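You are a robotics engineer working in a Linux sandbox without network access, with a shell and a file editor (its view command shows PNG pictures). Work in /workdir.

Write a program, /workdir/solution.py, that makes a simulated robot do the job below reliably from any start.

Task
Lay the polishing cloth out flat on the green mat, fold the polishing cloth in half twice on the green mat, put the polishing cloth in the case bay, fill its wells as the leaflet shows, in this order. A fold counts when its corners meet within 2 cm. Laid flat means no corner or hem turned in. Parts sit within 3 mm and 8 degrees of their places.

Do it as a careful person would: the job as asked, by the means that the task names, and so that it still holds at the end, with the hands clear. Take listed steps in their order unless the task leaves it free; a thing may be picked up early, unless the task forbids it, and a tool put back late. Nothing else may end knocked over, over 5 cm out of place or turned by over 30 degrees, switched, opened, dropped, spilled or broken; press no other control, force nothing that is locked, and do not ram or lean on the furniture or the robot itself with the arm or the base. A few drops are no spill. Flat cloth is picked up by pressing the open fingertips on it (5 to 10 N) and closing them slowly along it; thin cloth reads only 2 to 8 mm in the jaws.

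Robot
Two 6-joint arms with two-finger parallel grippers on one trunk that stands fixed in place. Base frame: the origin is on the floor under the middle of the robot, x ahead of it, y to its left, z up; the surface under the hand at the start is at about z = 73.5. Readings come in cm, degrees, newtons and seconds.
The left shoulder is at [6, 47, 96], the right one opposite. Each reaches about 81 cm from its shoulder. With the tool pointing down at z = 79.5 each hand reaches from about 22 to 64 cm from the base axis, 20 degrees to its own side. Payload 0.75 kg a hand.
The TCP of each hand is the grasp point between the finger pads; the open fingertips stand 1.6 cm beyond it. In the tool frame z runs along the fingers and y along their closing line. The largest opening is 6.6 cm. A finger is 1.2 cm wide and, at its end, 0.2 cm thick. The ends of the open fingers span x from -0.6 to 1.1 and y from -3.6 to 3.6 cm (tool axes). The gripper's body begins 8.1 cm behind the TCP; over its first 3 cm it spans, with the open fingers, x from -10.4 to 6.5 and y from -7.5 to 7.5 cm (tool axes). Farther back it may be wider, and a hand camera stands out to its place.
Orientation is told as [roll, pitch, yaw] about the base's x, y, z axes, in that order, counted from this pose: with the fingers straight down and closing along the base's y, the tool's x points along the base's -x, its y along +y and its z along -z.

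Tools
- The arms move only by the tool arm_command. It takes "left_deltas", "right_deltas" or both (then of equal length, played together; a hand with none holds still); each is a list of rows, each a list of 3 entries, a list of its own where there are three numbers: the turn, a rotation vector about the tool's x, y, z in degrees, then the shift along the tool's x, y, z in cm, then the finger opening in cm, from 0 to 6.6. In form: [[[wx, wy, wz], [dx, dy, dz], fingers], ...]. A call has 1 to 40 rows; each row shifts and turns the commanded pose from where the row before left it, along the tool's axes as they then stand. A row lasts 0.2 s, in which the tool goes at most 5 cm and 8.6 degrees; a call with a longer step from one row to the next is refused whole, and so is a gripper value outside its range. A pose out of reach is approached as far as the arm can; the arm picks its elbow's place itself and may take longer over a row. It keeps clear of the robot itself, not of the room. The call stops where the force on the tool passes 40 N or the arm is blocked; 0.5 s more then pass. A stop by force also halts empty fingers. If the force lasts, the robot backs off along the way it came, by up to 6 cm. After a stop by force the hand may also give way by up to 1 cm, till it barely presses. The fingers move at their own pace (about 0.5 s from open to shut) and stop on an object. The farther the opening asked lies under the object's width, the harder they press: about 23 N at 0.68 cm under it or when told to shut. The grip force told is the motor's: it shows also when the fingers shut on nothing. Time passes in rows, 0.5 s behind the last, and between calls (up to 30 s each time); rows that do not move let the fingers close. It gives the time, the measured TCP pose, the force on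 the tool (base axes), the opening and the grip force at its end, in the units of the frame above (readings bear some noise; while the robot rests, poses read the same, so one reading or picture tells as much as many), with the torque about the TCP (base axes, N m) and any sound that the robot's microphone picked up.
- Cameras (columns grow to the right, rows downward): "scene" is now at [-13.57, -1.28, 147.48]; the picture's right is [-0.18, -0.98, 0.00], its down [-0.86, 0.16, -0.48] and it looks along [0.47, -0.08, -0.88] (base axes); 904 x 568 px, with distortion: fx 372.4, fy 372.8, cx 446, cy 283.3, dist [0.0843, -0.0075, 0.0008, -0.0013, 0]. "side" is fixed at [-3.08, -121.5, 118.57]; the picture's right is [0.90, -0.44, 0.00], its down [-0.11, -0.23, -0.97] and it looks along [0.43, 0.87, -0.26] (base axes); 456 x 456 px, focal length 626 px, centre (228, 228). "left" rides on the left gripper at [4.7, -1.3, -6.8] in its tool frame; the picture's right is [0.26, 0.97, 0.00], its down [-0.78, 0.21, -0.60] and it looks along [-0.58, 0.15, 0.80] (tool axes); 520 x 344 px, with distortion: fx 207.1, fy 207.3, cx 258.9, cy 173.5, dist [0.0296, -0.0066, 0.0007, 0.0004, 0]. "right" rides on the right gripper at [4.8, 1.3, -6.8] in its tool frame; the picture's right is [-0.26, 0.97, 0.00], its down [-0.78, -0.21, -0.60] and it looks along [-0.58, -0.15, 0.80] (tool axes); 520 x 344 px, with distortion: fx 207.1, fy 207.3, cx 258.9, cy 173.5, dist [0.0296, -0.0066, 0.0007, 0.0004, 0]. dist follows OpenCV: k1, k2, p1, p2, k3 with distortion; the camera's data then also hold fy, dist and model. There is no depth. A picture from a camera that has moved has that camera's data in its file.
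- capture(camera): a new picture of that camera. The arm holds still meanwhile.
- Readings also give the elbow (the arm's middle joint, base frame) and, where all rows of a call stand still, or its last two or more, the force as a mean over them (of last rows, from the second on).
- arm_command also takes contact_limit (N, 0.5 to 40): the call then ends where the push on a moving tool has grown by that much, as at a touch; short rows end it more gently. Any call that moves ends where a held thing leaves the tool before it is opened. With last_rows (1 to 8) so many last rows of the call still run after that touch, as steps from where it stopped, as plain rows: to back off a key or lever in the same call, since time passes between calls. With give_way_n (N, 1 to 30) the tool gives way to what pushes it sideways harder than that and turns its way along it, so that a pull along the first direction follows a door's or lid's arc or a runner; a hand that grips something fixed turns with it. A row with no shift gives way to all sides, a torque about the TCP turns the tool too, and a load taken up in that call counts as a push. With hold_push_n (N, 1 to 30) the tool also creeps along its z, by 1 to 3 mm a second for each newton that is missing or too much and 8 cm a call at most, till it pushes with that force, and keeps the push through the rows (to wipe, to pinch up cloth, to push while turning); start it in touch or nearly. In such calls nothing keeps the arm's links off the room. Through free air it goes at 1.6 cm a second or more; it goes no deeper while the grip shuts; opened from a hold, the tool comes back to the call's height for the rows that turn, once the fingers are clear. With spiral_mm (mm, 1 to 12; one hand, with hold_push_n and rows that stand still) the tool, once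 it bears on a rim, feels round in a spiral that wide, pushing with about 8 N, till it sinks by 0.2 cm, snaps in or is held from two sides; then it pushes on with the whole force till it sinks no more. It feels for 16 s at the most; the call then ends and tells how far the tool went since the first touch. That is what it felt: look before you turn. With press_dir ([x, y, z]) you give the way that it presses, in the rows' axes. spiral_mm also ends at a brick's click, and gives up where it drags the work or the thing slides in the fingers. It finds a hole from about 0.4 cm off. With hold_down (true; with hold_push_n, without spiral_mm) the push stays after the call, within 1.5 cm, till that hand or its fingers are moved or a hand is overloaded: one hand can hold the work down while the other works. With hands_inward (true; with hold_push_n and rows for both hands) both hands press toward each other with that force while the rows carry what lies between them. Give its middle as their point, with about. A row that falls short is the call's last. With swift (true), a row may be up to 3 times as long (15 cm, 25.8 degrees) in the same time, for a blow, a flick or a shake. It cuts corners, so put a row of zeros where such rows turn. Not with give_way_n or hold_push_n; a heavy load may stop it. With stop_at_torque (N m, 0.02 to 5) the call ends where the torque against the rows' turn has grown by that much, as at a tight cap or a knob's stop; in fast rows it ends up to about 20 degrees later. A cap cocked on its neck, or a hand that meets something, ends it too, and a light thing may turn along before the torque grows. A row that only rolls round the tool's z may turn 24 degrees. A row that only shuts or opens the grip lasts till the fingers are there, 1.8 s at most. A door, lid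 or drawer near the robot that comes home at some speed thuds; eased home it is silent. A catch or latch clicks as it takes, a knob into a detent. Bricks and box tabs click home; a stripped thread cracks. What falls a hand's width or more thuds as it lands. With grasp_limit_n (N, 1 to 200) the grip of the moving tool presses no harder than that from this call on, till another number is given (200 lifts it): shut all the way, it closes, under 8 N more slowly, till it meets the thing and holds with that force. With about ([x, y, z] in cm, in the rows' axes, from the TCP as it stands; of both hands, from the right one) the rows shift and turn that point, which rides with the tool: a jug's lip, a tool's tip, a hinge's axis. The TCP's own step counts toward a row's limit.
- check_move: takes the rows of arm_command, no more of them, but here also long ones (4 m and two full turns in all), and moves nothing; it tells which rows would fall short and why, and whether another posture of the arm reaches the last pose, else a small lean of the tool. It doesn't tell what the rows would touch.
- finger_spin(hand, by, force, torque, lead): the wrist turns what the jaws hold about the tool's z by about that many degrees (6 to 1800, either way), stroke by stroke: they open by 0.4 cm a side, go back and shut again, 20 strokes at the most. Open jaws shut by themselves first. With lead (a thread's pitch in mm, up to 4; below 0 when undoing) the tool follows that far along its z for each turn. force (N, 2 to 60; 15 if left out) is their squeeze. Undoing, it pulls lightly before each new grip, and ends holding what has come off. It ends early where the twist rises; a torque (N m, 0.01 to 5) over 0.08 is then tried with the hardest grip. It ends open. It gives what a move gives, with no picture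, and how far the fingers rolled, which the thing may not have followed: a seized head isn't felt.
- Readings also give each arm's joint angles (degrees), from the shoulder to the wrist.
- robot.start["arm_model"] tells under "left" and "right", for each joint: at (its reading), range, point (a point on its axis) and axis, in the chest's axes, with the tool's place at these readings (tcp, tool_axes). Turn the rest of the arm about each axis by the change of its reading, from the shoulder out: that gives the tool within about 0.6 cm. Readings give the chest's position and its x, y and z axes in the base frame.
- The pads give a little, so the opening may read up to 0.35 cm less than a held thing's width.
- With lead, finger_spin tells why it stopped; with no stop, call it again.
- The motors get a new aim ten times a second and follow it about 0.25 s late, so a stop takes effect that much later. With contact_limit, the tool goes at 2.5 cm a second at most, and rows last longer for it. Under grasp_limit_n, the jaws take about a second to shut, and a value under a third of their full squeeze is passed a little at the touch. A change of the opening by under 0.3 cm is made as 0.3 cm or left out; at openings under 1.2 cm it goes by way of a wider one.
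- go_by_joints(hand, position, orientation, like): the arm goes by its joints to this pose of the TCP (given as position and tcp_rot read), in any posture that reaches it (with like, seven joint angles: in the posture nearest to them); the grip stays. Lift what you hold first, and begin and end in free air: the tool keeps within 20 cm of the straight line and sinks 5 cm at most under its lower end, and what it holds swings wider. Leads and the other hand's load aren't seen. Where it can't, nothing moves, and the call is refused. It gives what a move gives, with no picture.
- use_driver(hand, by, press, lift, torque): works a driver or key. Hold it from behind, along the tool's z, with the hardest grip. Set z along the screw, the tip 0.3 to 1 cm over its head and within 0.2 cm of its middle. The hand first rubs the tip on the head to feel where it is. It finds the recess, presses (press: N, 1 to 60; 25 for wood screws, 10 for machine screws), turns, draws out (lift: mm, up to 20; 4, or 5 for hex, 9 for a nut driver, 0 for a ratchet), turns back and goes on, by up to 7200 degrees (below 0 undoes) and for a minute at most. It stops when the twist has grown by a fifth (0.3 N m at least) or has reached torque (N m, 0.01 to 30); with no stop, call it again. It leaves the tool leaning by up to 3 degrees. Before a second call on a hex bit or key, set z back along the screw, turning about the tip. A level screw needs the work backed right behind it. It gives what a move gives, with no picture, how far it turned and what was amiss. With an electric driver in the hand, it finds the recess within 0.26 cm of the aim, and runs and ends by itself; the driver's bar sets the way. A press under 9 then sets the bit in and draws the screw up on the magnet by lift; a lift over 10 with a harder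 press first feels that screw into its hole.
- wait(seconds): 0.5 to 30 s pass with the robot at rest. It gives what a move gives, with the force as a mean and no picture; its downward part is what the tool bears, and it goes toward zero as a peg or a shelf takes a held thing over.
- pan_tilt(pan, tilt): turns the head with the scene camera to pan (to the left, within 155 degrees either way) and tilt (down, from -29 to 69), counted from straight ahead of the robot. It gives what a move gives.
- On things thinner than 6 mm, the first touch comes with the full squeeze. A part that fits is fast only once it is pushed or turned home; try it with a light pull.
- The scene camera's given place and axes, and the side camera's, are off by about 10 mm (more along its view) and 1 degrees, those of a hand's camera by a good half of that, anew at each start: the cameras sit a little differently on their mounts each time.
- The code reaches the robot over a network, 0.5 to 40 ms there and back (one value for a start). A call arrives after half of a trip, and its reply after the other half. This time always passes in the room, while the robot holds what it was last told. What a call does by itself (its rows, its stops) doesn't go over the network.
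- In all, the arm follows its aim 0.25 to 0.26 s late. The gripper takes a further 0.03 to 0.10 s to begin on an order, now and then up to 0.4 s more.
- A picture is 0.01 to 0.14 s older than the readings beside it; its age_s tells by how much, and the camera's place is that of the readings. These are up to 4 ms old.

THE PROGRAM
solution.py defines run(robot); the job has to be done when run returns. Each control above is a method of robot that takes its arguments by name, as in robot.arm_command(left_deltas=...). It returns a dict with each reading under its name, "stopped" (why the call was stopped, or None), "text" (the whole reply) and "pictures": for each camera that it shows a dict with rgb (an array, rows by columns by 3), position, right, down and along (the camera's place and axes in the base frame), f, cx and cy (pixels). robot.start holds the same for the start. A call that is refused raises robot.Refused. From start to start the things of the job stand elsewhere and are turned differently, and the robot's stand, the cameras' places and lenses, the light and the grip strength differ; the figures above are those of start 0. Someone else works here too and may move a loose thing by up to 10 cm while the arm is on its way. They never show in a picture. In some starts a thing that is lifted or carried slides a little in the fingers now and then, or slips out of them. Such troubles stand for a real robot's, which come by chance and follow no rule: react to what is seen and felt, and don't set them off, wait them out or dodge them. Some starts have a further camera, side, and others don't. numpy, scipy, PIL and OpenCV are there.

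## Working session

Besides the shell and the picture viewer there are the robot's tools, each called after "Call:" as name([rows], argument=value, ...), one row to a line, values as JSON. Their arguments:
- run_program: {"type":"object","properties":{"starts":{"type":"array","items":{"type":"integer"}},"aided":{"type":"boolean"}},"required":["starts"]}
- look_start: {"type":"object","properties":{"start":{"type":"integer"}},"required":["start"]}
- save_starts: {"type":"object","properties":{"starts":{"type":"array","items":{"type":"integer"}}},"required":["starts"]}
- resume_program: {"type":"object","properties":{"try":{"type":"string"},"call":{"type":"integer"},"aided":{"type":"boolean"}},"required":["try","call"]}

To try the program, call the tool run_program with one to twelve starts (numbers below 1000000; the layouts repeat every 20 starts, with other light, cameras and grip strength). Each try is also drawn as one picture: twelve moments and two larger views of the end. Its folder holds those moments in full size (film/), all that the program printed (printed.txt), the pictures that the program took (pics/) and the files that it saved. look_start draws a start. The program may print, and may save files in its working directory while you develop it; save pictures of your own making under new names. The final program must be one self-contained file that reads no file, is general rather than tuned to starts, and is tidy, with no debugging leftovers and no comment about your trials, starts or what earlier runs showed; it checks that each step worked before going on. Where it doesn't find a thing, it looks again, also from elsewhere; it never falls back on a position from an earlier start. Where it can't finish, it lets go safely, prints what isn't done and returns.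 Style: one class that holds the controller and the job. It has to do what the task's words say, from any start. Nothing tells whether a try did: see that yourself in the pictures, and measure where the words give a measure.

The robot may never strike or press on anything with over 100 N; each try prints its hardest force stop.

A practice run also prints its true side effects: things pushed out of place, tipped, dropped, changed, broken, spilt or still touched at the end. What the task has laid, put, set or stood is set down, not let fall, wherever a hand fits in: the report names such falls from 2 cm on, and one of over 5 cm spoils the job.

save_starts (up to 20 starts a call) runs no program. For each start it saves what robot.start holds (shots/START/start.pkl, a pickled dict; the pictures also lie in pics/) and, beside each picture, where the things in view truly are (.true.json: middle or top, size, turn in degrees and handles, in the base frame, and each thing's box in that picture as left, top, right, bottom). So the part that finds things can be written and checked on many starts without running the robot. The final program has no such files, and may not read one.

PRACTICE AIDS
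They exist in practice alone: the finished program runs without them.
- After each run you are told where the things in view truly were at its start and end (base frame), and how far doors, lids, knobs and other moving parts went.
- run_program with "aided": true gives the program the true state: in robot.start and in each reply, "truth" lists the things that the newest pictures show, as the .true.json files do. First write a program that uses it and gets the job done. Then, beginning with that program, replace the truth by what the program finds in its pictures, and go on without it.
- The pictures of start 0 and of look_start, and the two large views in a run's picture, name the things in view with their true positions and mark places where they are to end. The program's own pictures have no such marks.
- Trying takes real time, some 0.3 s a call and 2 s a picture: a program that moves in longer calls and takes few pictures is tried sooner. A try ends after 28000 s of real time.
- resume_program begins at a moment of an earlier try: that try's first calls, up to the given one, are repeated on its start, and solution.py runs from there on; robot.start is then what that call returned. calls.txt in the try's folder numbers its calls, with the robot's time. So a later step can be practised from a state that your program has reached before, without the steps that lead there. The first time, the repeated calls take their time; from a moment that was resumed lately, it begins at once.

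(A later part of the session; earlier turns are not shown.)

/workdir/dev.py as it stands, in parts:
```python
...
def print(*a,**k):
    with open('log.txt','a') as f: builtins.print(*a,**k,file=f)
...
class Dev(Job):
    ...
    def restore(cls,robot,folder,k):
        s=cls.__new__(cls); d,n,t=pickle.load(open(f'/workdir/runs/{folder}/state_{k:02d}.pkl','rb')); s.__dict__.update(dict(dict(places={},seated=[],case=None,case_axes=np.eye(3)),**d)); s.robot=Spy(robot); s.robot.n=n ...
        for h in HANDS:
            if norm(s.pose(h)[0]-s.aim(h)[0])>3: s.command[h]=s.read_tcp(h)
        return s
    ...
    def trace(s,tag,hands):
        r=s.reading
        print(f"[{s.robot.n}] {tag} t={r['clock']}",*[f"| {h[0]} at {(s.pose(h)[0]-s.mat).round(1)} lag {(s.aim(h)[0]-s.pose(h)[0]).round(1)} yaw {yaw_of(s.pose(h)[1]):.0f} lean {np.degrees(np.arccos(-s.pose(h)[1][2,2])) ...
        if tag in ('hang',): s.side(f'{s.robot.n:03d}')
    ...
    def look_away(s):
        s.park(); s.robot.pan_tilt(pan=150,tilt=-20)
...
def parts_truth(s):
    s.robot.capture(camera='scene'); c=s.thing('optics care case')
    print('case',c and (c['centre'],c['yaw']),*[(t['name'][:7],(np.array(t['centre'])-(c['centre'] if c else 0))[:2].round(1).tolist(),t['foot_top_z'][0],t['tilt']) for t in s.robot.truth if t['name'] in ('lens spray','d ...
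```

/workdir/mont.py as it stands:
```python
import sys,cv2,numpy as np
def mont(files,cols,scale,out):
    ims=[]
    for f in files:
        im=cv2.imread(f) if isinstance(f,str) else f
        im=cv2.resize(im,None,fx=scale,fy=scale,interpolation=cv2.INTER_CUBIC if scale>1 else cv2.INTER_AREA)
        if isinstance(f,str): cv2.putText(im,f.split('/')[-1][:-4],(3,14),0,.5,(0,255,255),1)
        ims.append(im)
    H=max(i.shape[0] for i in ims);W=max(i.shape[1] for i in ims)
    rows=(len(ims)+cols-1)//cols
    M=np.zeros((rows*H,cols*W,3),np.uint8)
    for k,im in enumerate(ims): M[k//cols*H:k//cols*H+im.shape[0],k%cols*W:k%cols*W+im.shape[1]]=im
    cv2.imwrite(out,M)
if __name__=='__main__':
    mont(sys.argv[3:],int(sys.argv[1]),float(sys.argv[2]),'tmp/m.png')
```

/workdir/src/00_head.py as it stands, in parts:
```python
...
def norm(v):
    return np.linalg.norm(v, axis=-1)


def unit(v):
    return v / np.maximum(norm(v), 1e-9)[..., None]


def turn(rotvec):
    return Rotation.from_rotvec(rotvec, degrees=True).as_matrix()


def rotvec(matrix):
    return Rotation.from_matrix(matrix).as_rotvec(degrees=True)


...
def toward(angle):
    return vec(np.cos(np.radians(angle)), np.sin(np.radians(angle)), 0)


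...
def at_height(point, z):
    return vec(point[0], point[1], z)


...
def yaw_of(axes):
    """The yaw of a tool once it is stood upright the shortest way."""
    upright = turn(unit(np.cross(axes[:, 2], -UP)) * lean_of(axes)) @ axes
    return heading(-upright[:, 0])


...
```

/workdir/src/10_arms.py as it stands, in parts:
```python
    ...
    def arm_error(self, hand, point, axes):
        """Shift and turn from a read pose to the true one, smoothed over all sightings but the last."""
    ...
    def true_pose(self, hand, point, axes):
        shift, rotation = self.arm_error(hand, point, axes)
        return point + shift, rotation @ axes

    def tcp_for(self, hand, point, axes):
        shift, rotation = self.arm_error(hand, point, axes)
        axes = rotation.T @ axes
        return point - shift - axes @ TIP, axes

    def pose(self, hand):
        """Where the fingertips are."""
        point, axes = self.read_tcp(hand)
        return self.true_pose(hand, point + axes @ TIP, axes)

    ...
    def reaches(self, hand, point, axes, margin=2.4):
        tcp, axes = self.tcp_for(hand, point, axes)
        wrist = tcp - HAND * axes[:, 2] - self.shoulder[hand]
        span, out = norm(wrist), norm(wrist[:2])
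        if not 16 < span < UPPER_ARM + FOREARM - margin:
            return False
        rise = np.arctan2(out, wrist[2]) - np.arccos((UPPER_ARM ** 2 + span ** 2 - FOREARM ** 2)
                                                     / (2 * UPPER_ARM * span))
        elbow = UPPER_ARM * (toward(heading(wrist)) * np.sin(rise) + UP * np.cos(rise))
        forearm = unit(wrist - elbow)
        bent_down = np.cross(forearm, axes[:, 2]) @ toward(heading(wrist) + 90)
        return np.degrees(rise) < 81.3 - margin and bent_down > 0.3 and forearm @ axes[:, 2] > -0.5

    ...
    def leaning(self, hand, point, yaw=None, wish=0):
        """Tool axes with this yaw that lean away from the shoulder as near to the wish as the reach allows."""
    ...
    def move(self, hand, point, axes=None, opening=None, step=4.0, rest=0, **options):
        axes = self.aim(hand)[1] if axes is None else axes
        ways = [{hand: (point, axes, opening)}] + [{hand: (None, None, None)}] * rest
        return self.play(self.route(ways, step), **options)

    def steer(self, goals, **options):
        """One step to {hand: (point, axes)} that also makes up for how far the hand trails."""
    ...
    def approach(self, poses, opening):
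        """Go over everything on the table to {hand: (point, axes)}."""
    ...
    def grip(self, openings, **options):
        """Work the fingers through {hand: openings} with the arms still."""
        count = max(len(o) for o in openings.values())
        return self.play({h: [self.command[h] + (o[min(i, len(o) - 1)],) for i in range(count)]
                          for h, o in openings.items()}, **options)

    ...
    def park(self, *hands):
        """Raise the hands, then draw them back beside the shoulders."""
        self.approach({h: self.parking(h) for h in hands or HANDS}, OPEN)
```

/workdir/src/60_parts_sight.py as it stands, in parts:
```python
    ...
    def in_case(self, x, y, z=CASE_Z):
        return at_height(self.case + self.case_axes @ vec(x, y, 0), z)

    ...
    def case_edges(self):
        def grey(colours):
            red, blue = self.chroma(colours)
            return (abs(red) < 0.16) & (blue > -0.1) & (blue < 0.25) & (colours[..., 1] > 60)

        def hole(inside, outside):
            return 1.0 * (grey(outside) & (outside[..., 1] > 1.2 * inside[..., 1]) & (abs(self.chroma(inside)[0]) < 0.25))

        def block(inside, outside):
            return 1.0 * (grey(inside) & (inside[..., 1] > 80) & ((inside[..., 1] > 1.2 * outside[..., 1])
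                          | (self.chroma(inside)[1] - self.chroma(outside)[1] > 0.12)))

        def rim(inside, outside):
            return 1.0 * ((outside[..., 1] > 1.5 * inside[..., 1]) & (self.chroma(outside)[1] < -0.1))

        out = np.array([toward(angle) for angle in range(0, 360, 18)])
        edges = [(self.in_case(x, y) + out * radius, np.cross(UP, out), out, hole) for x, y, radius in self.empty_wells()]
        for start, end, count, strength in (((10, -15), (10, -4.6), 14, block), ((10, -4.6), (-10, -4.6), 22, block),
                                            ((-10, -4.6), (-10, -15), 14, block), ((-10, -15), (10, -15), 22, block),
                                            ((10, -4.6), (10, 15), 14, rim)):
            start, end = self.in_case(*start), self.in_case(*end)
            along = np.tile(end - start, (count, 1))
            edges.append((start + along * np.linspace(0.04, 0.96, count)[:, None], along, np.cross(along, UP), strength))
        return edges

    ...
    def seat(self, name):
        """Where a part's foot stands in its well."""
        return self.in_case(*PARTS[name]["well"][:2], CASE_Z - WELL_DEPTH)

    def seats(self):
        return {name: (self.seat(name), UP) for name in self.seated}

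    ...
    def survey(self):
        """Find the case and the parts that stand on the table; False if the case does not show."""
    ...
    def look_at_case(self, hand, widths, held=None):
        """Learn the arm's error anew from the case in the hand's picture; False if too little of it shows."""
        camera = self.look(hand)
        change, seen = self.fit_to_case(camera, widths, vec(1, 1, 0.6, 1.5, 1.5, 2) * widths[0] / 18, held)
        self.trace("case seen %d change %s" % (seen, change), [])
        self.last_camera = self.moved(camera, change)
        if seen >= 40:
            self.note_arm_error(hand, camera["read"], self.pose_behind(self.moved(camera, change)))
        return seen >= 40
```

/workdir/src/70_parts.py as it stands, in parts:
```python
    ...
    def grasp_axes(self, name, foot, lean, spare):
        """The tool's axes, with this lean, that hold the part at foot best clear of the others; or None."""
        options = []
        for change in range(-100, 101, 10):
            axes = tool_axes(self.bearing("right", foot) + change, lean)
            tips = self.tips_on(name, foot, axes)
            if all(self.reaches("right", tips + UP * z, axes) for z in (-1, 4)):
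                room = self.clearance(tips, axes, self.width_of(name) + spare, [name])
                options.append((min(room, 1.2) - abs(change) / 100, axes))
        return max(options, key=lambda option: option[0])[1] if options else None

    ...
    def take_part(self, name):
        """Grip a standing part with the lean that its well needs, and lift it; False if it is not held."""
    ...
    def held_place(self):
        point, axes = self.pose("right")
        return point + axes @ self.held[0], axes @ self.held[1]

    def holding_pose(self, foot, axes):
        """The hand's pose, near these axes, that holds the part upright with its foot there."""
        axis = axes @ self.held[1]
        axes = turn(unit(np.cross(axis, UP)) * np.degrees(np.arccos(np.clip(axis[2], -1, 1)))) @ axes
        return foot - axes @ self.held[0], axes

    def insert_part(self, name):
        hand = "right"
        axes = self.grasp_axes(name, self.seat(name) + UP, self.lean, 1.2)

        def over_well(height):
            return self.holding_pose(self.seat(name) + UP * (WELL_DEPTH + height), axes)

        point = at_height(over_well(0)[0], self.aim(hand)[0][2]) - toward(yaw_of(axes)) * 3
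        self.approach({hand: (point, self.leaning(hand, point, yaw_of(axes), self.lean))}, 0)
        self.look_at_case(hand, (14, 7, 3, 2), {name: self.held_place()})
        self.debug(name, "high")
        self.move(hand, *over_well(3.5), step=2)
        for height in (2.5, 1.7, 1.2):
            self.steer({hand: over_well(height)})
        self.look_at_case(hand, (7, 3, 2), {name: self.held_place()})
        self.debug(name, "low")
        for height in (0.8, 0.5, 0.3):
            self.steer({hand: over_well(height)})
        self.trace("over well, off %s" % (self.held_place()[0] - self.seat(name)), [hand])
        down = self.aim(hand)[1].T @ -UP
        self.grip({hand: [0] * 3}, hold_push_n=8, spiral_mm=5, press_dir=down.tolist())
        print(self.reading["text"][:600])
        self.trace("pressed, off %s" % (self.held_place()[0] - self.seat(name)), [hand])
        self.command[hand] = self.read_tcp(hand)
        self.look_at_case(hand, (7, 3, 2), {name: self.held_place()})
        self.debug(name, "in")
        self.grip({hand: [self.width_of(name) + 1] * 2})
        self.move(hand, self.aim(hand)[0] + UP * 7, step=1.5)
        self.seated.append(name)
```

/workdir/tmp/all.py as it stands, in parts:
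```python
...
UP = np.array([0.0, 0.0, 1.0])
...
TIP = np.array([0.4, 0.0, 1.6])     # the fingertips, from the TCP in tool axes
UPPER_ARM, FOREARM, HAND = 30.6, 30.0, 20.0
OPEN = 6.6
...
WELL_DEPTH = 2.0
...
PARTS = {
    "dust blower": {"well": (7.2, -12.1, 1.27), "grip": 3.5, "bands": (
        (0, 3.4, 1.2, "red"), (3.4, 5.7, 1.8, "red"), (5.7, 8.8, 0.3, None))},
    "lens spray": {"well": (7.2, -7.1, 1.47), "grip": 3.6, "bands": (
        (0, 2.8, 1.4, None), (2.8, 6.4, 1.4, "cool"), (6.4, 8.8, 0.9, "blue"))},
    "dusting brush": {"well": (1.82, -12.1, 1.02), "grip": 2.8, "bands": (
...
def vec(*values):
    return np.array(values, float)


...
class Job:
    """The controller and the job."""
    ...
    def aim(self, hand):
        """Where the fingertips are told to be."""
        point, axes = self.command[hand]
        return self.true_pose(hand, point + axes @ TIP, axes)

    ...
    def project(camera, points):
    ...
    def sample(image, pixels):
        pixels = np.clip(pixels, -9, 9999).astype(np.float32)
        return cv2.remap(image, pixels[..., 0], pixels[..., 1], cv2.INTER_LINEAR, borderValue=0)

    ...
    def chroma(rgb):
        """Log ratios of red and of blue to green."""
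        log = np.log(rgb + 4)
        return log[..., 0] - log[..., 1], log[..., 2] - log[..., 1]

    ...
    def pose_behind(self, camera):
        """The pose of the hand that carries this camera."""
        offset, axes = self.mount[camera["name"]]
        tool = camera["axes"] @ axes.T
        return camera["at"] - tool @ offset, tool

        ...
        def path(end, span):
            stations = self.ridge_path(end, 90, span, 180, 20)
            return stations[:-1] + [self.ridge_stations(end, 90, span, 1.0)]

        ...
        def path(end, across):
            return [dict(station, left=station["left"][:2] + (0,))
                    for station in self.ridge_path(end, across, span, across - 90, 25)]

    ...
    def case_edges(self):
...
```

View /workdir/tmp/m.png

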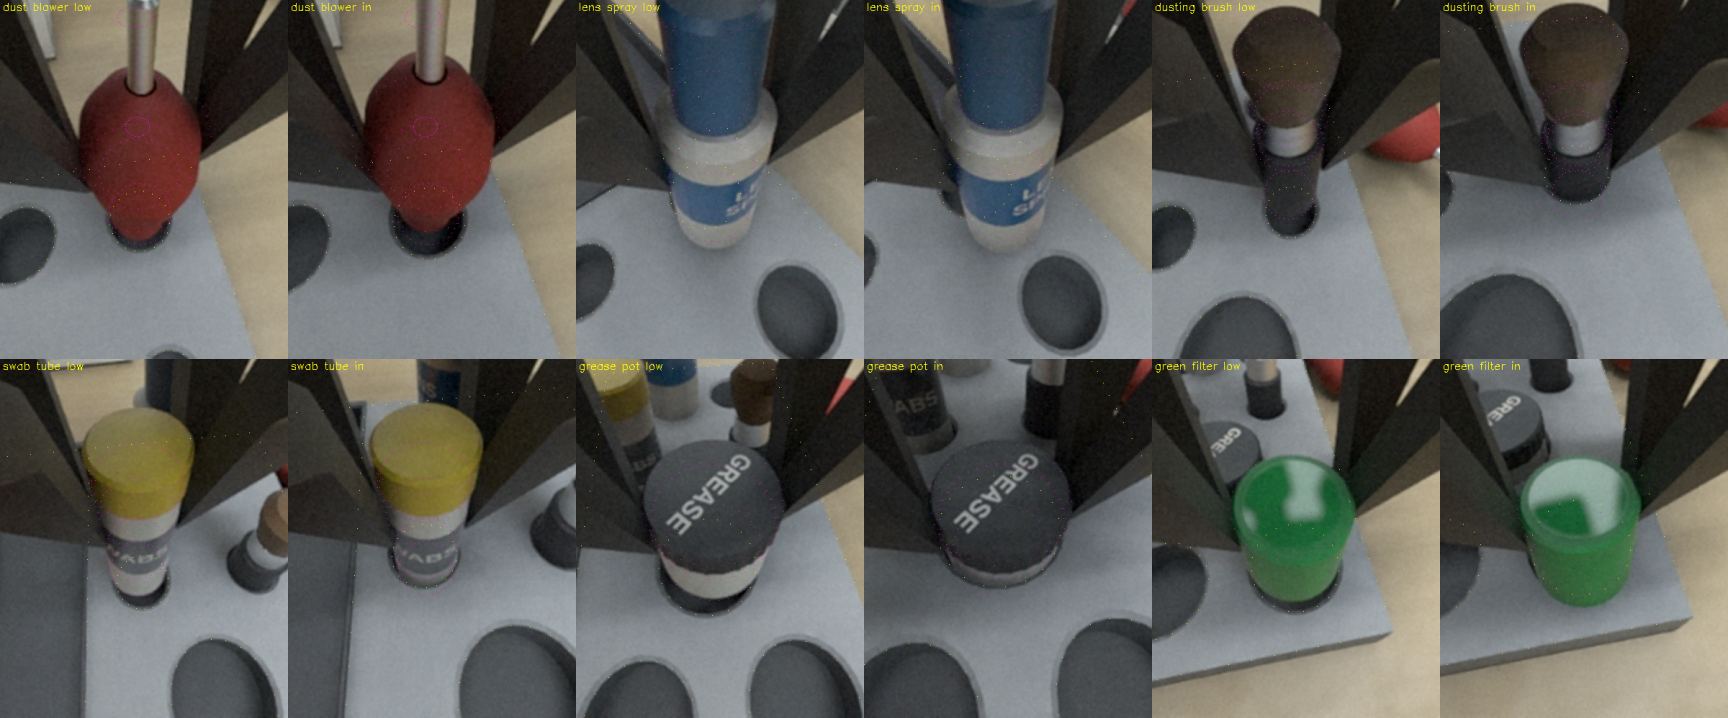

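```bash
cd /workdir; grep -A3 'TEXT the right' runs/070_start0/log.txt | grep -v '^\(left\|right\|clock\|--\)' | cut -c1-250 | head -8;  grep 'over well\|pressed' runs/070_start0/log.txt | sed 's/t=[0-9.]* | r at [^]]*]//' | cut -c1-170; cat > solution.py <<'E'
import sys; sys.path.insert(0,'/workdir')
from dev import *
from dev import print
def run(robot):
    s=Dev.restore(robot,'067_start0',6); h='right'; s.places={}
    try:
        for P in ((64.5,-42,82),(50,-42,82)):
            p=vec(*P); ax=s.leaning(h,p,None,3); s.approach({h:(p+UP*3,ax)},OPEN); s.move(h,p,ax,step=1)
            for d,n,st in (((1,0,0),8,.12),((-1,0,0),12,.12),((0,1,0),8,.12),((0,-1,0),14,.12),((0,0,-1),8,.15)):
                o=[]
                for k in range(n):
                    a,A=s.pose(h); s.move(h,s.aim(h)[0]+vec(*d)*st); b,B=s.pose(h); o.append((b-a)*100)
                o=np.array(o).round().astype(int); print(d,'lag',s.aim(h)[0]-b,rotvec(s.aim(h)[1]@B.T).round(1)); [print('    ',*['%3d'%v for v in o[:,i]]) for i in range(3)]
    finally: s.look_away()
E
```

```text
  [211] TEXT the right tool went since the first touch: [-0.14, -0.06, -0.61]
  [240] TEXT the right tool went since the first touch: [-0.45, -0.71, -0.01]
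  [268] TEXT the right tool went since the first touch: [0.0, -0.06, -0.06]
  [295] TEXT the right tool went since the first touch: [-0.05, -0.06, -0.1]
  [321] TEXT the right tool went since the first touch: [-0.08, -0.04, 0.03]
  [346] TEXT the right tool went since the first touch: [0.31, 0.26, -0.2]
[210] over well, off [ 0.4  -0.03  2.49]  lag [ 0.  -0.5  0.1] yaw 5 lean 4 F [-0.3, 0.7, 1.9] op 2.98 gf 22.8
[211] pressed, off [ 0.6  -0.05  1.25]  lag [-0.1 -0.4  1.3] yaw 6 lean 6 F [-11.3, 1.6, 9.1] op 2.78 gf 23.1
[239] over well, off [-0.06 -0.59  2.1 ]  lag [0.6 2.  2.2] yaw 70 lean 3 F [-15.1, -2.2, 0.1] op 2.67 gf 22.7
[240] pressed, off [ 0.35 -1.16  1.92]  lag [0.4 2.7 2.4] yaw 70 lean 6 F [15.1, 2.7, 10.8] op 2.67 gf 22.7
[267] over well, off [-0.05 -0.08  2.17]  lag [1.2 0.7 1.5] yaw 5 lean 0 F [-11.0, -1.6, 1.5] op 1.76 gf 23.0
[268] pressed, off [ 0.32 -0.07 -0.05]  lag [1.  0.7 3.7] yaw 7 lean 3 F [0.7, 2.1, 12.1] op 1.76 gf 23.0
[294] over well, off [-0.23 -0.22  2.11]  lag [0.7 1.1 1.4] yaw 11 lean 0 F [-8.7, -2.0, 2.1] op 2.06 gf 22.7
[295] pressed, off [0.17 0.05 0.16]  lag [0.4 1.  3.3] yaw 12 lean 2 F [-2.3, 4.0, 10.5] op 2.06 gf 23.1
[320] over well, off [-0.15 -0.07  2.19]  lag [0.2 2.  1. ] yaw 8 lean 0 F [3.2, -0.7, 2.3] op 3.5 gf 22.8
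[321] pressed, off [ 0.06 -0.02  0.13]  lag [0.1 2.  3.1] yaw 10 lean 2 F [16.0, 6.4, 6.0] op 3.5 gf 23.2
[345] over well, off [-0.37 -0.13  2.11]  lag [1.4 1.3 0.9] yaw 6 lean 1 F [-5.8, -0.1, 2.6] op 2.94 gf 22.7
[346] pressed, off [-0.02  0.14  1.68]  lag [1.1 1.  1.3] yaw 6 lean 0 F [4.7, -0.6, 8.1] op 2.93 gf 22.8
[370] over well, off [-0.25 -0.1   2.15]  lag [ 0.5 -0.3  0.6] yaw -58 lean 1 F [-3.7, -0.4, 2.9] op 2.96 gf 23.3
[371] pressed, off [ 0.06 -0.12  0.37]  lag [0. 0. 0.] yaw -58 lean 1 F [7.0, 1.2, 2.7] op 2.98 gf 23.6
```

Call:
resume_program(try="067_start0", call=181)

```text
start 0: the program ran to its end; ended at 328 s after 106 calls; force stops 0; side effects: none; picture: runs/071_start0/film.png
truly, at the start (base frame, cm): polishing cloth middle [51.6, 38.3, 74.9], its own corners [[55.9, 45.3, 72.0], [48.5, 39.7, 73.6], [42.5, 30.1, 73.6], [62.6, 35.6, 73.6]], 27% lying open; green mat top [51.0, 6.0, 73.7], turned -90.0 degrees; case bay top [56.5, -25.0, 73.9], turned -90.0 degrees; lens spray middle [32.7, -27.9, 77.9], turned 76.0 degrees; dust blower middle [41.3, -27.2, 77.9], turned -83.0 degrees; swab tube middle [33.1, -17.2, 77.3], turned -169.0 degrees; dusting brush middle [42.0, -33.4, 77.1], turned -109.0 degrees; grease pot middle [41.3, -20.6, 75.3], turned 159.0 degrees; colour filter middle [36.6, -38.0, 75.1], turned -121.0 degrees; colour filter middle [49.2, -49.6, 75.1], turned 172.0 degrees; optics care case middle [56.5, -30.0, 74.7], turned -90.0 degrees; narrow copper plate middle [37.0, -49.5, 74.9], turned -90.0 degrees; wide copper plate middle [37.0, -54.5, 74.9], turned -90.0 degrees; plate rest middle [37.0, -58.5, 74.1], turned 0.0 degrees; wide copper plate middle [37.0, -61.3, 74.9], turned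 -90.0 degrees; lower cell frame middle [47.0, -60.0, 74.1], turned -90.0 degrees
truly, at the end (base frame, cm): polishing cloth middle [55.5, -22.7, 74.3], its own corners [[63.0, -15.6, 74.6], [62.6, -15.7, 74.2], [62.6, -15.9, 74.0], [61.5, -15.5, 74.6]], 25% lying open; green mat top [51.0, 6.0, 73.7], turned -90.0 degrees; case bay top [56.5, -25.0, 73.9], turned -90.0 degrees; lens spray middle [32.7, -27.9, 77.9], turned 76.0 degrees; dust blower middle [41.3, -27.2, 77.9], turned -83.0 degrees; swab tube middle [33.1, -17.2, 77.3], turned -169.0 degrees; dusting brush middle [42.0, -33.4, 77.1], turned -109.0 degrees; grease pot middle [41.3, -20.6, 75.3], turned 159.0 degrees; colour filter middle [36.6, -38.0, 75.1], turned -121.0 degrees; colour filter middle [49.2, -49.6, 75.1], turned 172.0 degrees; narrow copper plate middle [37.0, -49.5, 74.9], turned -90.0 degrees; wide copper plate middle [37.0, -54.5, 74.9], turned -90.0 degrees; plate rest middle [37.0, -58.5, 74.1], turned 0.0 degrees; wide copper plate middle [37.0, -61.3, 74.9], turned -90.0 degrees; narrow copper plate middle [37.0, -66.7, 74.9], turned -90.0 degrees; lower cell frame middle [47.0, -60.0, 74.1], turned -90.0 degrees
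```

```bash
cd /workdir; cat runs/071_start0/log.txt
```

```text
(1, 0, 0) lag [0.14 0.19 0.15] [-0.3 -0.8  0.2]
     -21  19  20  22  25  13  24  23
      -2  11  10   8   6   8   6   5
     -67   6  -3   2   4 -13   2   9
(-1, 0, 0) lag [0.3  0.2  1.37] [-0.2 -1.6 -0. ]
       4   7  -3  -3 -21  -5  -6 -15 -10  -5  -2 -13
       8   9  10   8   8   7   4   7   4  18   6   5
       1 -11   0  -4 -43  -8  -8 -25 -37   1   8   4
(0, 1, 0) lag [0.21 0.25 0.1 ] [-0.4 -0.7  0.2]
      -3  11  12   7  22   7   7   5
      21  25  15  17  24  17  25  14
       2  39  25  15  41  -2   0   8
(0, -1, 0) lag [ 0.26 -0.35  0.16] [-0.5 -0.8  0.1]
       3   6  15   4   3  15   4   0  14   1   9  11   1  10
       2   1   4   1  -6   2   0  -1   4   0   1  -1   0   3
      -4  -3   5  -2  -4   5  -3  -4   0   0   4 -11   4   8
(0, 0, -1) lag [0.19 0.22 0.16] [-0.4 -0.7  0.3]
      11   9   3  13   5   6  10   8
      -8  -1   0   0   3   1   1  13
     -13 -19 -15 -17 -15 -16  -8 -16
(1, 0, 0) lag [ 0.4   0.18 -0.01] [-0.4 -0.3  0.1]
     -12  -8  21  21  11  25  15  21
      -3   0   3   5   3   8  11   6
     -26 -22   2   5  -7   3  -3   3
(-1, 0, 0) lag [0.04 0.19 0.23] [-0.4 -0.3  0.4]
       1   1  -2   1   0  -2   3  -3 -11  -3   0 -12
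      10   1  17  12   1  13  11   5   5   5   9   6
       0   1  -1   3   0  -4   1  -1  -8   0  -2 -10
(0, 1, 0) lag [ 0.34  0.28 -0.06] [-0.1 -0.1  0.1]
      -4  -2 -11   0  11  10   4  11
      27   6  18  18  21  22  20  17
       0   1  -1  10   7  12  -1   3
(0, -1, 0) lag [ 0.39 -0.21 -0.08] [-0.4 -0.3 -0.1]
       4   3  14   3   0   8  10   5   5   8   7   1   7   6
       2   1   3   0   0   4   0   2   2  -2 -11  -1  -5  -4
       4  -7   5   2  -7   1   1   0   0   0   3   0   1   2
(0, 0, -1) lag [ 0.37  0.18 -0.12] [-0.4 -0.4  0.1]
       2  13   3   2   6   8   7  11
      -1   3   1   1   1   1   3  15
     -19 -10 -20 -11 -15 -13 -20  -6
```

```bash
cd /workdir; python3 - <<'E'
p='src/10_arms.py'; t=open(p).read()
t=t.replace('''        shift, rotation = self.arm_error(hand, point, axes)
        axes = rotation.T @ axes
        return point - shift - axes @ TIP, axes
''','''        read = point, axes
        for _ in range(3):
            shift, rotation = self.arm_error(hand, *read)
            read = point - shift, rotation.T @ axes
        return read[0] - read[1] @ TIP, read[1]
''')
t=t.replace('''        tcp, axes = self.tcp_for(hand, point, axes)
        wrist = tcp - HAND * axes[:, 2] - self.shoulder[hand]
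''','''        shift, rotation = self.arm_error(hand, point, axes)
        axes = rotation.T @ axes
        wrist = point - shift - axes @ TIP - HAND * axes[:, 2] - self.shoulder[hand]
''')
open(p,'w').write(t)
p='src/70_parts.py'; t=open(p).read()
i=t.index('    def insert_part')
t=t[:i]+'''    def settle(self, goal, tolerance):
        """Steer the held part's foot to goal till it is there, sideways within the tolerance."""
        for count in range(14):
            self.steer({"right": self.holding_pose(goal, self.well_axes)})
            miss = self.held_place()[0] - goal
            if norm(miss[:2]) < tolerance and abs(miss[2]) < 0.2:
                break
        self.trace("settled in %d, off %s" % (count + 1, miss), [])

    def lower_into(self, seat):
        """Lower the held part till it stalls or stands on its seat; gives how high over the seat it is."""
        heights, free = [self.held_place()[0][2] - seat[2]], self.reading["right_ft_force"][2]
        log = []
        for _ in range(14):
            goal = seat + UP * (heights[-1] - (0.3 if heights[-1] > WELL_DEPTH - 0.6 else 0.5))
            self.steer({"right": self.holding_pose(goal, self.well_axes)})
            heights.append(self.held_place()[0][2] - seat[2])
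            log.append("%s F%.0f" % ((self.held_place()[0] - seat).round(2), self.reading["right_ft_force"][2]))
            pressing = self.reading["right_ft_force"][2] - free > 5
            if heights[-1] < 0.05 or pressing and heights[-2] - heights[-1] < 0.15:
                break
        self.trace("lowered F%.0f " % free + " ".join(log), [])
        return heights[-1]

    def insert_part(self, name):
        hand = "right"
        self.well_axes = axes = self.grasp_axes(name, self.seat(name) + UP, self.lean, 1.2)
        mouth = self.seat(name) + UP * WELL_DEPTH
        point = at_height(self.holding_pose(mouth, axes)[0], self.aim(hand)[0][2]) - toward(yaw_of(axes)) * 3
        self.approach({hand: (point, self.leaning(hand, point, yaw_of(axes), self.lean))}, 0)
        self.look_at_case(hand, (14, 7, 3, 2), {name: self.held_place()})
        self.debug(name, "high")
        self.move(hand, *self.holding_pose(mouth + UP * 3.5, axes), step=2)
        for height in (2.5, 1.7, 1.2):
            self.steer({hand: self.holding_pose(mouth + UP * height, axes)})
        for attempt in range(3):
            self.look_at_case(hand, (7, 3, 2), {name: self.held_place()})
            self.debug(name, "low")
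            self.settle(mouth + UP * 0.6, 0.06)
            height = self.lower_into(self.seat(name))
            if height < 0.8:
                break
            self.move(hand, *self.holding_pose(mouth + UP * 1.6, axes), step=1)
        self.look_at_case(hand, (7, 3, 2), {name: self.held_place()})
        self.debug(name, "in")
        self.grip({hand: [self.reading[hand + "_opening"] + 1.3] * 2})
        start, turned = self.pose(hand)
        for height in (0.5, 1.5, 3, 5):
            self.steer({hand: (start + UP * height, turned)})
        self.move(hand, self.aim(hand)[0] + UP * 4)
        self.seated.append(name)
'''
t=t.replace("options.append((min(room, 1.2) - abs(change) / 100, axes))","options.append((min(room, spare / 2) - abs(change) / 100, axes))")
open(p,'w').write(t)
p='src/60_parts_sight.py'; t=open(p).read()
t=t.replace("if seen >= 40:","if seen >= 25:").replace("return seen >= 40","return seen >= 25")
t=t.replace("range(0, 360, 18)])","range(0, 360, 12)])")
open(p,'w').write(t)
E
cat > solution.py <<'E'
import sys; sys.path.insert(0,'/workdir')
from dev import *
from dev import print
def run(robot):
    s=Dev.restore(robot,'067_start0',6)
    try:
        s.survey()
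        p=s.in_case(-13,-8,90); s.approach({'right':(p,s.leaning('right',p,0))},OPEN); s.look_at_case('right',(18,9,4,2))
        for name in PARTS:
            if s.take_part(name): s.insert_part(name)
            else: print('FAILED to take',name); break
            s.places.update(s.seats())
        s.park(); parts_truth(s)
    finally: s.look_away()
E
python3 -c "import dev"
```

```text
(no output)
```

Call:
resume_program(try="067_start0", call=181, aided=true)

```text
start 0: the program ran to its end; ended at 577 s after 420 calls; force stops 0; side effects: none; picture: runs/072_start0/film.png
truly, at the start (base frame, cm): polishing cloth middle [51.6, 38.3, 74.9], its own corners [[55.9, 45.3, 72.0], [48.5, 39.7, 73.6], [42.5, 30.1, 73.6], [62.6, 35.6, 73.6]], 27% lying open; green mat top [51.0, 6.0, 73.7], turned -90.0 degrees; case bay top [56.5, -25.0, 73.9], turned -90.0 degrees; lens spray middle [32.7, -27.9, 77.9], turned 76.0 degrees; dust blower middle [41.3, -27.2, 77.9], turned -83.0 degrees; swab tube middle [33.1, -17.2, 77.3], turned -169.0 degrees; dusting brush middle [42.0, -33.4, 77.1], turned -109.0 degrees; grease pot middle [41.3, -20.6, 75.3], turned 159.0 degrees; colour filter middle [36.6, -38.0, 75.1], turned -121.0 degrees; colour filter middle [49.2, -49.6, 75.1], turned 172.0 degrees; optics care case middle [56.5, -30.0, 74.7], turned -90.0 degrees; narrow copper plate middle [37.0, -49.5, 74.9], turned -90.0 degrees; wide copper plate middle [37.0, -54.5, 74.9], turned -90.0 degrees; plate rest middle [37.0, -58.5, 74.1], turned 0.0 degrees; wide copper plate middle [37.0, -61.3, 74.9], turned -90.0 degrees; lower cell frame middle [47.0, -60.0, 74.1], turned -90.0 degrees
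truly, at the end (base frame, cm): polishing cloth middle [54.9, -22.4, 74.3], its own corners [[62.6, -15.5, 74.6], [62.1, -15.6, 74.1], [62.1, -15.9, 74.0], [61.1, -15.4, 74.5]], 26% lying open; green mat top [51.0, 6.0, 73.7], turned -90.0 degrees; case bay top [55.9, -24.8, 73.9], turned -91.0 degrees; lens spray middle [70.3, -31.5, 74.9], turned -73.0 degrees; dust blower middle [70.0, -38.7, 75.3], turned 35.0 degrees; swab tube middle [57.4, -37.0, 77.7], turned 156.0 degrees; dusting brush middle [57.3, -42.0, 77.5], turned -122.0 degrees; grease pot middle [52.9, -39.5, 75.7], turned 131.0 degrees; colour filter middle [48.3, -36.9, 75.5], turned -129.0 degrees; colour filter middle [48.6, -41.8, 76.5], turned 177.0 degrees; narrow copper plate middle [37.0, -49.5, 74.9], turned -90.0 degrees; wide copper plate middle [37.0, -54.5, 74.9], turned -90.0 degrees; plate rest middle [37.0, -58.5, 74.1], turned 0.0 degrees; wide copper plate middle [37.0, -61.3, 74.9], turned -90.0 degrees; narrow copper plate middle [37.0, -66.7, 74.9], turned -90.0 degrees; lower cell frame middle [47.0, -60.0, 74.1], turned -90.0 degrees
```

```bash
cd /workdir; tail -n +10 runs/072_start0/log.txt | grep -v 'lifted\|seen 0\.\|seen 1\.' | sed 's/t=[0-9.]*//; s/| r at.*//; s/  */ /g; s/\[ /[/g; s/0\././g' | cut -c1-330
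```

```text
[198] at part, off [.04 .12 -.01] 
[202] case seen 114 change [.55 .96 .07 -.87 .34 .65] 
[207] case seen 60 change [-.27 .07 -.08 -.52 -1.05 .31] 
[220] settled in 13, off [-.05 -.01 . ] 
[224] lowered F-3 [. -.02 2.6 ] F-1 [-.01 -.05 2.6 ] F0 [.05 .03 2.61] F1 [.1 -.03 2.51] F3 
[226] case seen 50 change [.06 -.05 .01 .26 .16 -.06] 
[230] settled in 4, off [-.03 .03 -.16] 
[235] lowered F-3 [.01 .13 2.45] F-2 [.09 .16 2.39] F-1 [-.04 .08 2.23] F0 [-.04 .07 2.22] F0 [.06 .06 2.2 ] F3 
[237] case seen 47 change [.07 -.04 -.03 .28 .22 -.03] 
[240] settled in 3, off [-.02 -.02 .02] 
[246] lowered F-3 [.01 -.02 2.63] F-2 [.2 .11 2.63] F-1 [.01 .06 2.47] F0 [-.11 .01 2.45] F-1 [-.06 .02 2.32] F1 [.22 -.22 2.31] F3 
[248] case seen 48 change [-.07 -.01 -. -.08 -.11 .07] 
[267] at part, off [-. .03 .01] 
[271] case seen 69 change [-.3 .2 -.03 -.11 -.79 -.33] 
[276] case seen 37 change [.77 -.41 -.15 1.63 2.87 1.17] 
[282] settled in 6, off [-.04 .03 .09] 
[287] lowered F-3 [.01 .02 2.7 ] F-1 [.14 .01 2.72] F-1 [.17 -.04 2.65] F-1 [-.02 -.13 2.58] F0 [.15 -.06 2.5 ] F2 
[289] case seen 32 change [-.14 -.23 -.04 .69 -.27 -.45] 
[298] settled in 9, off [-.03 .03 .03] 
[302] lowered F-5 [.36 .09 2.72] F-4 [.1 -.25 2.68] F-3 [-.08 -.12 2.68] F-1 [.12 -.12 2.69] F1 
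[304] case seen 32 change [.07 -.17 -.12 .73 .09 .32] 
[318] settled in 14, off [.03 -.08 -.04] 
[326] lowered F0 [.12 -.08 2.57] F1 [.05 -.01 2.47] F2 [-.04 -.02 2.16] F1 [-.19 -.1 1.78] F0 [. -.14 1.63] F2 [.13 -.1 1.6 ] F5 [.37 .03 1.55] F5 [.25 .03 1.56] F7 
[328] case seen 35 change [-.14 .12 .05 -.22 -.26 .07] 
[346] at part, off [.1 .01 -. ] 
[350] case seen 95 change [.05 .17 .02 .02 .26 .22] 
[355] case seen 73 change [-.14 -.08 -.06 -.26 -.56 -.27] 
[369] settled in 14, off [-.06 .03 .23] 
[380] lowered F1 [-.06 .01 2.61] F2 [.2 -.01 2.42] F3 [.34 .04 2.25] F2 [-.02 -.02 2.07] F2 [. -.01 1.88] F4 [.05 -.01 1.63] F4 [-.02 -.04 1.24] F2 [.07 .02 .81] F4 [.02 . .29] F3 [.01 .01 .14] F6 [.07 .04 .09] F12 
[381] case seen 48 change [-.04 .1 -.02 -.13 -.5 -.05] 
[398] at part, off [.14 .09 .02] 
[402] case seen 79 change [-.14 -.32 -.03 .42 -.53 -.2 ] 
[407] case seen 43 change [-.05 -.48 .25 1.39 -.12 -1.02] 
[410] settled in 3, off [-.02 -.01 -.01] 
[419] lowered F0 [.4 .12 2.57] F2 [.14 .04 2.37] F2 [.04 . 2.18] F2 [.07 -. 1.95] F3 [.06 -.05 1.65] F3 [.03 -.05 1.36] F3 [.04 -.05 .83] F3 [.07 -.1 .48] F7 [.15 -.06 .45] F10 
[420] case seen 30 change [-.13 .37 -.12 -1. -.24 .64] 
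[436] at part, off [-.08 -.21 -.09] 
[440] case seen 92 change [.22 -.29 -.05 .94 .76 -.01] 
[445] case seen 52 change [-.02 .16 -.12 -.7 .12 -.28] 
[457] settled in 12, off [.06 -.01 -.05] 
[469] lowered F-4 [.13 .01 2.56] F-1 [.19 .05 2.56] F1 [.26 .1 2.56] F1 [-.07 -.14 2.32] F2 [.04 -.1 1.93] F1 [.07 -.09 1.76] F2 [.01 -.09 1.56] F4 [.02 -.09 1.23] F3 [.02 -.07 .74] F3 [-.01 -.09 .3 ] F4 [.04 -.09 .11] F8 [.06 -.11 .08] F15 
[470] case seen 42 change [-.04 .12 .01 -.07 -.34 -.06] 
[485] at part, off [.1 .08 -.02] 
[489] case seen 46 change [.25 -.06 .2 -.06 .9 .31] 
[494] case seen 64 change [-.23 -.07 -.14 -.41 -.65 -.03] 
[498] settled in 4, off [.01 -.02 -.14] 
[504] lowered F-0 [.19 -.09 2.47] F1 [.31 -.06 2.45] F2 [.21 -.01 2.28] F3 [.09 .02 1.97] F3 [. .06 1.74] F4 [.09 .08 1.67] F8 
[506] case seen 48 change [.26 .15 .03 -.4 .38 .11] 
[509] settled in 3, off [.02 -.02 .03] 
[511] lowered F-3 [-.11 -.11 2.62] F-1 [-.07 -.11 2.6 ] F2 
[513] case seen 52 change [.03 -.05 .01 .1 .02 .1 ] 
[524] settled in 11, off [-.03 -.05 -.03] 
[528] lowered F3 [-.02 -.03 2.42] F3 [.05 -.08 2.05] F3 [.06 -.1 1.86] F2 [.05 -.08 1.85] F9 
[530] case seen 50 change [-.01 .09 -.03 -.24 -. -.08] 
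[545] at part, off [-. .08 -.04] 
[549] case seen 27 change [.05 -.5 -. .61 -.17 .37] 
[554] case seen 32 change [.06 -.85 .44 3.32 .38 .01] 
[558] settled in 4, off [-.03 -.05 -.02] 
[565] lowered F2 [.15 .05 2.44] F2 [.38 .11 2.29] F3 [.34 .02 2.2 ] F4 [.32 -.02 2.15] F4 [.23 -.07 1.93] F6 [.22 -.13 1.81] F6 [.23 -.13 1.67] F8 
[567] case seen 15 change [.01 .27 .02 -.95 -.01 .46] 
[572] settled in 5, off [. -.03 .03] 
[574] lowered F3 [-.01 -.09 2.36] F3 [.02 -.08 2.31] F8 
[576] case seen 15 change [.06 -.09 .41 1.22 -.22 .08] 
[585] settled in 9, off [.05 .01 .03] 
[589] lowered F1 [.25 .1 2.62] F2 [.46 .18 2.58] F2 [.19 .08 2.39] F3 [.19 .07 2.38] F8 
[591] case seen 0 change [. . . . . .] 
case None ('lens sp', [7.3, -31.5], 72.9, 90) ('dust bl', [7.0, -38.7], 72.3, 81) ('swab tu', [57.4, -37.0], 73.9, 0) ('dusting', [57.3, -42.0], 73.9, 0) ('grease ', [52.9, -39.5], 73.9, 0) ('colour ', [48.3, -36.9], 73.9, 0) ('colour ', [48.6, -41.8], 74.2, 45)
```

```bash
cd /workdir; cat > dv.py <<'E'
# python3 dv.py run idx,idx.. [cols] : zoomed debug views with the models drawn
import sys,pickle,glob,cv2,numpy as np
from dev import *
from builtins import print
from mont import mont
def load(run,i):
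    name,tag,cam,d=pickle.load(open(f'runs/{run}/dbg_{i:02d}.pkl','rb')); s=Job.__new__(Job); s.__dict__.update(d); cam['rgb']=cam['rgb'].astype(np.float32); return s,name,tag,cam
def draw(s,name,tag,cam,place=None,Z=3,box=(195,20,325,210)):
    im=np.clip(255*(cam['rgb']/255)**0.7,0,255).astype(np.uint8)[...,::-1].copy(); im=cv2.resize(im,None,fx=Z,fy=Z,interpolation=cv2.INTER_CUBIC)
    dot=lambda P,c:[cv2.circle(im,tuple(((q+.5)*Z-.5).round().astype(int).tolist()),1,c,-1) for q in np.clip(s.project(cam,P),-9,999)]
    for e in s.case_edges(): dot(e[0],(0,255,255))
    p,R=s.pose_behind(cam); f,a=place or (p+R@s.held[0],R@s.held[1]); ring=np.array([turn(a*t)@unit(np.cross(a,vec(1,0,0))) for t in range(0,360,20)]); B=PARTS[name]['bands']
    for z,r in [(0,B[0][2])]+[(b[1],b[2]) for b in B[-2:]]: dot(f+a*z+ring*r,(255,0,255))
    c=s.project(cam,p+R[:,2]*0.5).astype(int); im=np.pad(im,((200,200),(200,200),(0,0)))[200+(c[1]-70)*Z:200+(c[1]+100)*Z,200+(c[0]-65)*Z:200+(c[0]+65)*Z][::-1,::-1].copy(); cv2.putText(im,name+' '+tag,(3,16),0,.6,(0,255,255)); return im
if __name__=='__main__':
    mont([draw(*load(sys.argv[1],int(i))) for i in sys.argv[2].split(',')],int(sys.argv[3]) if len(sys.argv)>3 else 4,0.9,'tmp/m.png')
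E
rm -f tmp/m.png; ls runs/072_start0/dbg* | wc -l; python3 dv.py 072_start0 1,4,6,9,20,23,25,26 4
```

```text
29
```

View /workdir/tmp/m.png

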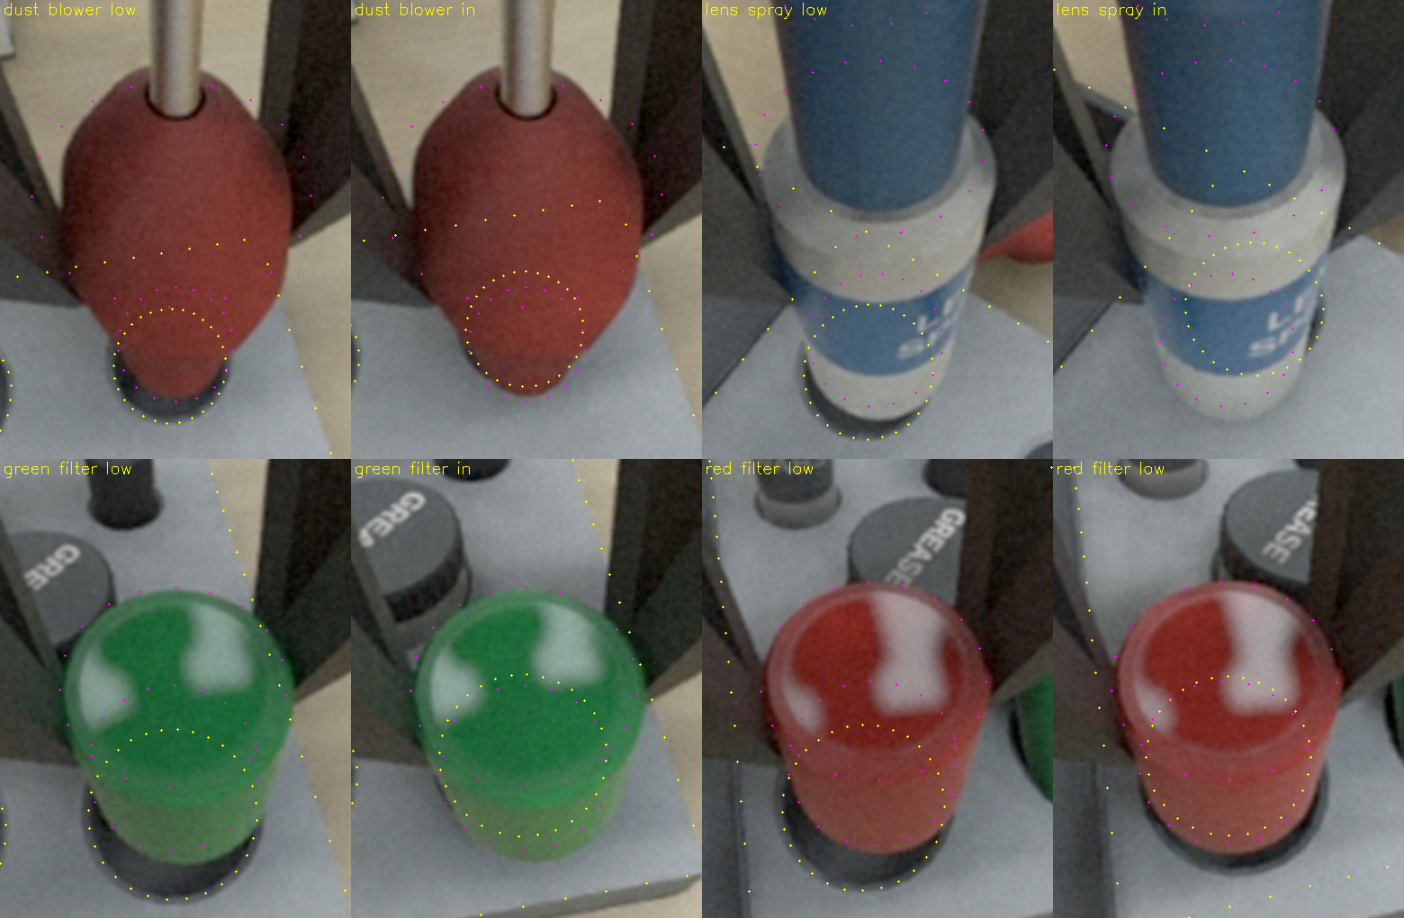

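```bash
cd /workdir; python3 - <<'E'
from dv import *
for run,ii in (('072_start0',(0,1,5,6,11,14,17,20,25)),):
  for i in ii:
    s,name,tag,cam=load(run,i); rgb=cv2.GaussianBlur(cam['rgb'],(0,0),1); red,blue=s.chroma(rgb); light=np.log(rgb[...,1]+4)
    wood=(abs(red-0.08)<0.08)&(abs(blue+0.23)<0.09)&(light>4.4); w=[np.median(v[wood]) for v in (red,blue,light)]
    p,R=s.pose_behind(cam); f,a=p+R@s.held[0],R@s.held[1]; u=unit(at_height(cam['at']-f,0))
    def col(P): q=s.project(cam,P[None,None]); return '%.2f %.2f %.1f'%tuple(s.sample((v-k).astype(np.float32),q)[0,0] for v,k in zip((red,blue,light),w))
    wl=PARTS[name]['well']
    print(name[:8],tag,wood.sum(),*[f'|{b[3]} '+col(f+a*(b[0]+b[1])/2+u*b[2]) for b in PARTS[name]['bands']],'|top',col(f+a*PARTS[name]['bands'][-1][1]),'|blk',col(s.in_case(wl[0],wl[1])-u*0+u*(wl[2]+.6)))
E
cat kin.py | head -40
```

```text
dust blo high 41663 |red 0.83 0.02 -1.6 |red 0.93 0.02 -1.6 |None 0.21 -0.03 -1.0 |top 0.07 -0.07 -0.9 |blk -0.13 0.26 -0.2
dust blo low 51550 |red 0.82 0.12 -1.7 |red 0.96 0.06 -1.7 |None 0.19 0.12 -0.9 |top -0.01 0.09 -1.0 |blk -0.14 0.27 -0.2
lens spr high 36408 |None -0.09 0.16 -0.1 |cool -0.33 0.40 -0.7 |blue -0.46 0.48 -1.2 |top -0.22 0.32 -0.6 |blk -0.11 0.17 -0.1
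lens spr low 33803 |None -0.11 0.18 -0.2 |cool -0.34 0.40 -0.8 |blue -0.50 0.46 -1.1 |top -0.25 0.31 -0.8 |blk -0.15 0.25 -0.3
dusting  low 41080 |dark -0.14 0.20 -1.6 |None -0.13 0.23 -0.5 |brown 0.05 -0.02 -1.3 |top 0.08 -0.04 -1.4 |blk -0.14 0.25 -0.1
swab tub low 30822 |None -0.11 0.19 -0.3 |dark -0.13 0.23 -0.7 |None -0.11 0.16 -0.4 |yellow 0.04 -0.79 -0.6 |top -0.01 -0.56 -0.5 |blk -0.14 0.27 -0.3
grease p low 26416 |None -0.12 0.18 -0.3 |slate -0.14 0.21 -1.3 |top -0.13 0.24 -0.4 |blk -0.14 0.26 -0.2
green fi low 42218 |green -0.58 -0.33 -0.7 |top -1.58 -0.56 -0.7 |blk -0.14 0.24 -0.2
red filt low 40095 |red 0.73 0.05 -1.3 |top 0.93 0.17 -1.6 |blk -0.13 0.25 -0.2
from fing import *
import sys
M=A(0.486,0.001,-0.009,0.206,0.422,-0.362,0.103,-0.023,0.193)
def mount(q):
    x=np.r_[coarse([q],[6.6],M)[0],0,0,0]; img=cv2.GaussianBlur(q['rgb'][...,1].astype(np.float32),(0,0),.7)
    for w in(5,3,2):
        u,n=hits(img,moved(q,x),*model(M,6.6),w)
        x=least_squares(lambda x:np.r_[((proj(moved(q,x),model(M,6.6)[0])-u)*n).sum(1)/.5,x[:3]/.7,x[3:]/.3],x,loss='soft_l1').x
    return x
np.set_printoptions(precision=2,suppress=True,linewidth=150)
for d in sys.argv[1:]:
    mat,data,st=pickle.load(open(d+'/data.pkl','rb'))
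    for h in H:
        q0=toolcam(st['pictures'][h],st,h); D=[k for k in data if k[1]==h]
        xs=np.array([mount(dict(q0,rgb=k[2]['rgb'])) for k in D[:4]]); x=np.median(xs,0); print(d,h,'mount',x,xs.std(0))
        q1=moved(q0,x)
        for tag,c,p,r,_ in D:
            Rr=Rof(p)@Rof(q0).T; Pr=p['position']-Rr@q0['position']
            q=dict(p,position=Pr+Rr@q1['position']); q['right'],q['down'],q['along']=(Rr@Rof(q1)).T
            e,n,res=fit_mat(q,mat,(4,2,.8,.5)); t=moved(q,e)
            Rt=Rof(t)@Rof(q1).T; Pt=t['position']-Rt@q1['position']
            print(' ',Pr.round(0),rpy(Rr).round(0),n,round(res,2),'dP',Pt-Pr,'world',e[3:],'tool',Rr.T@e[3:])
```

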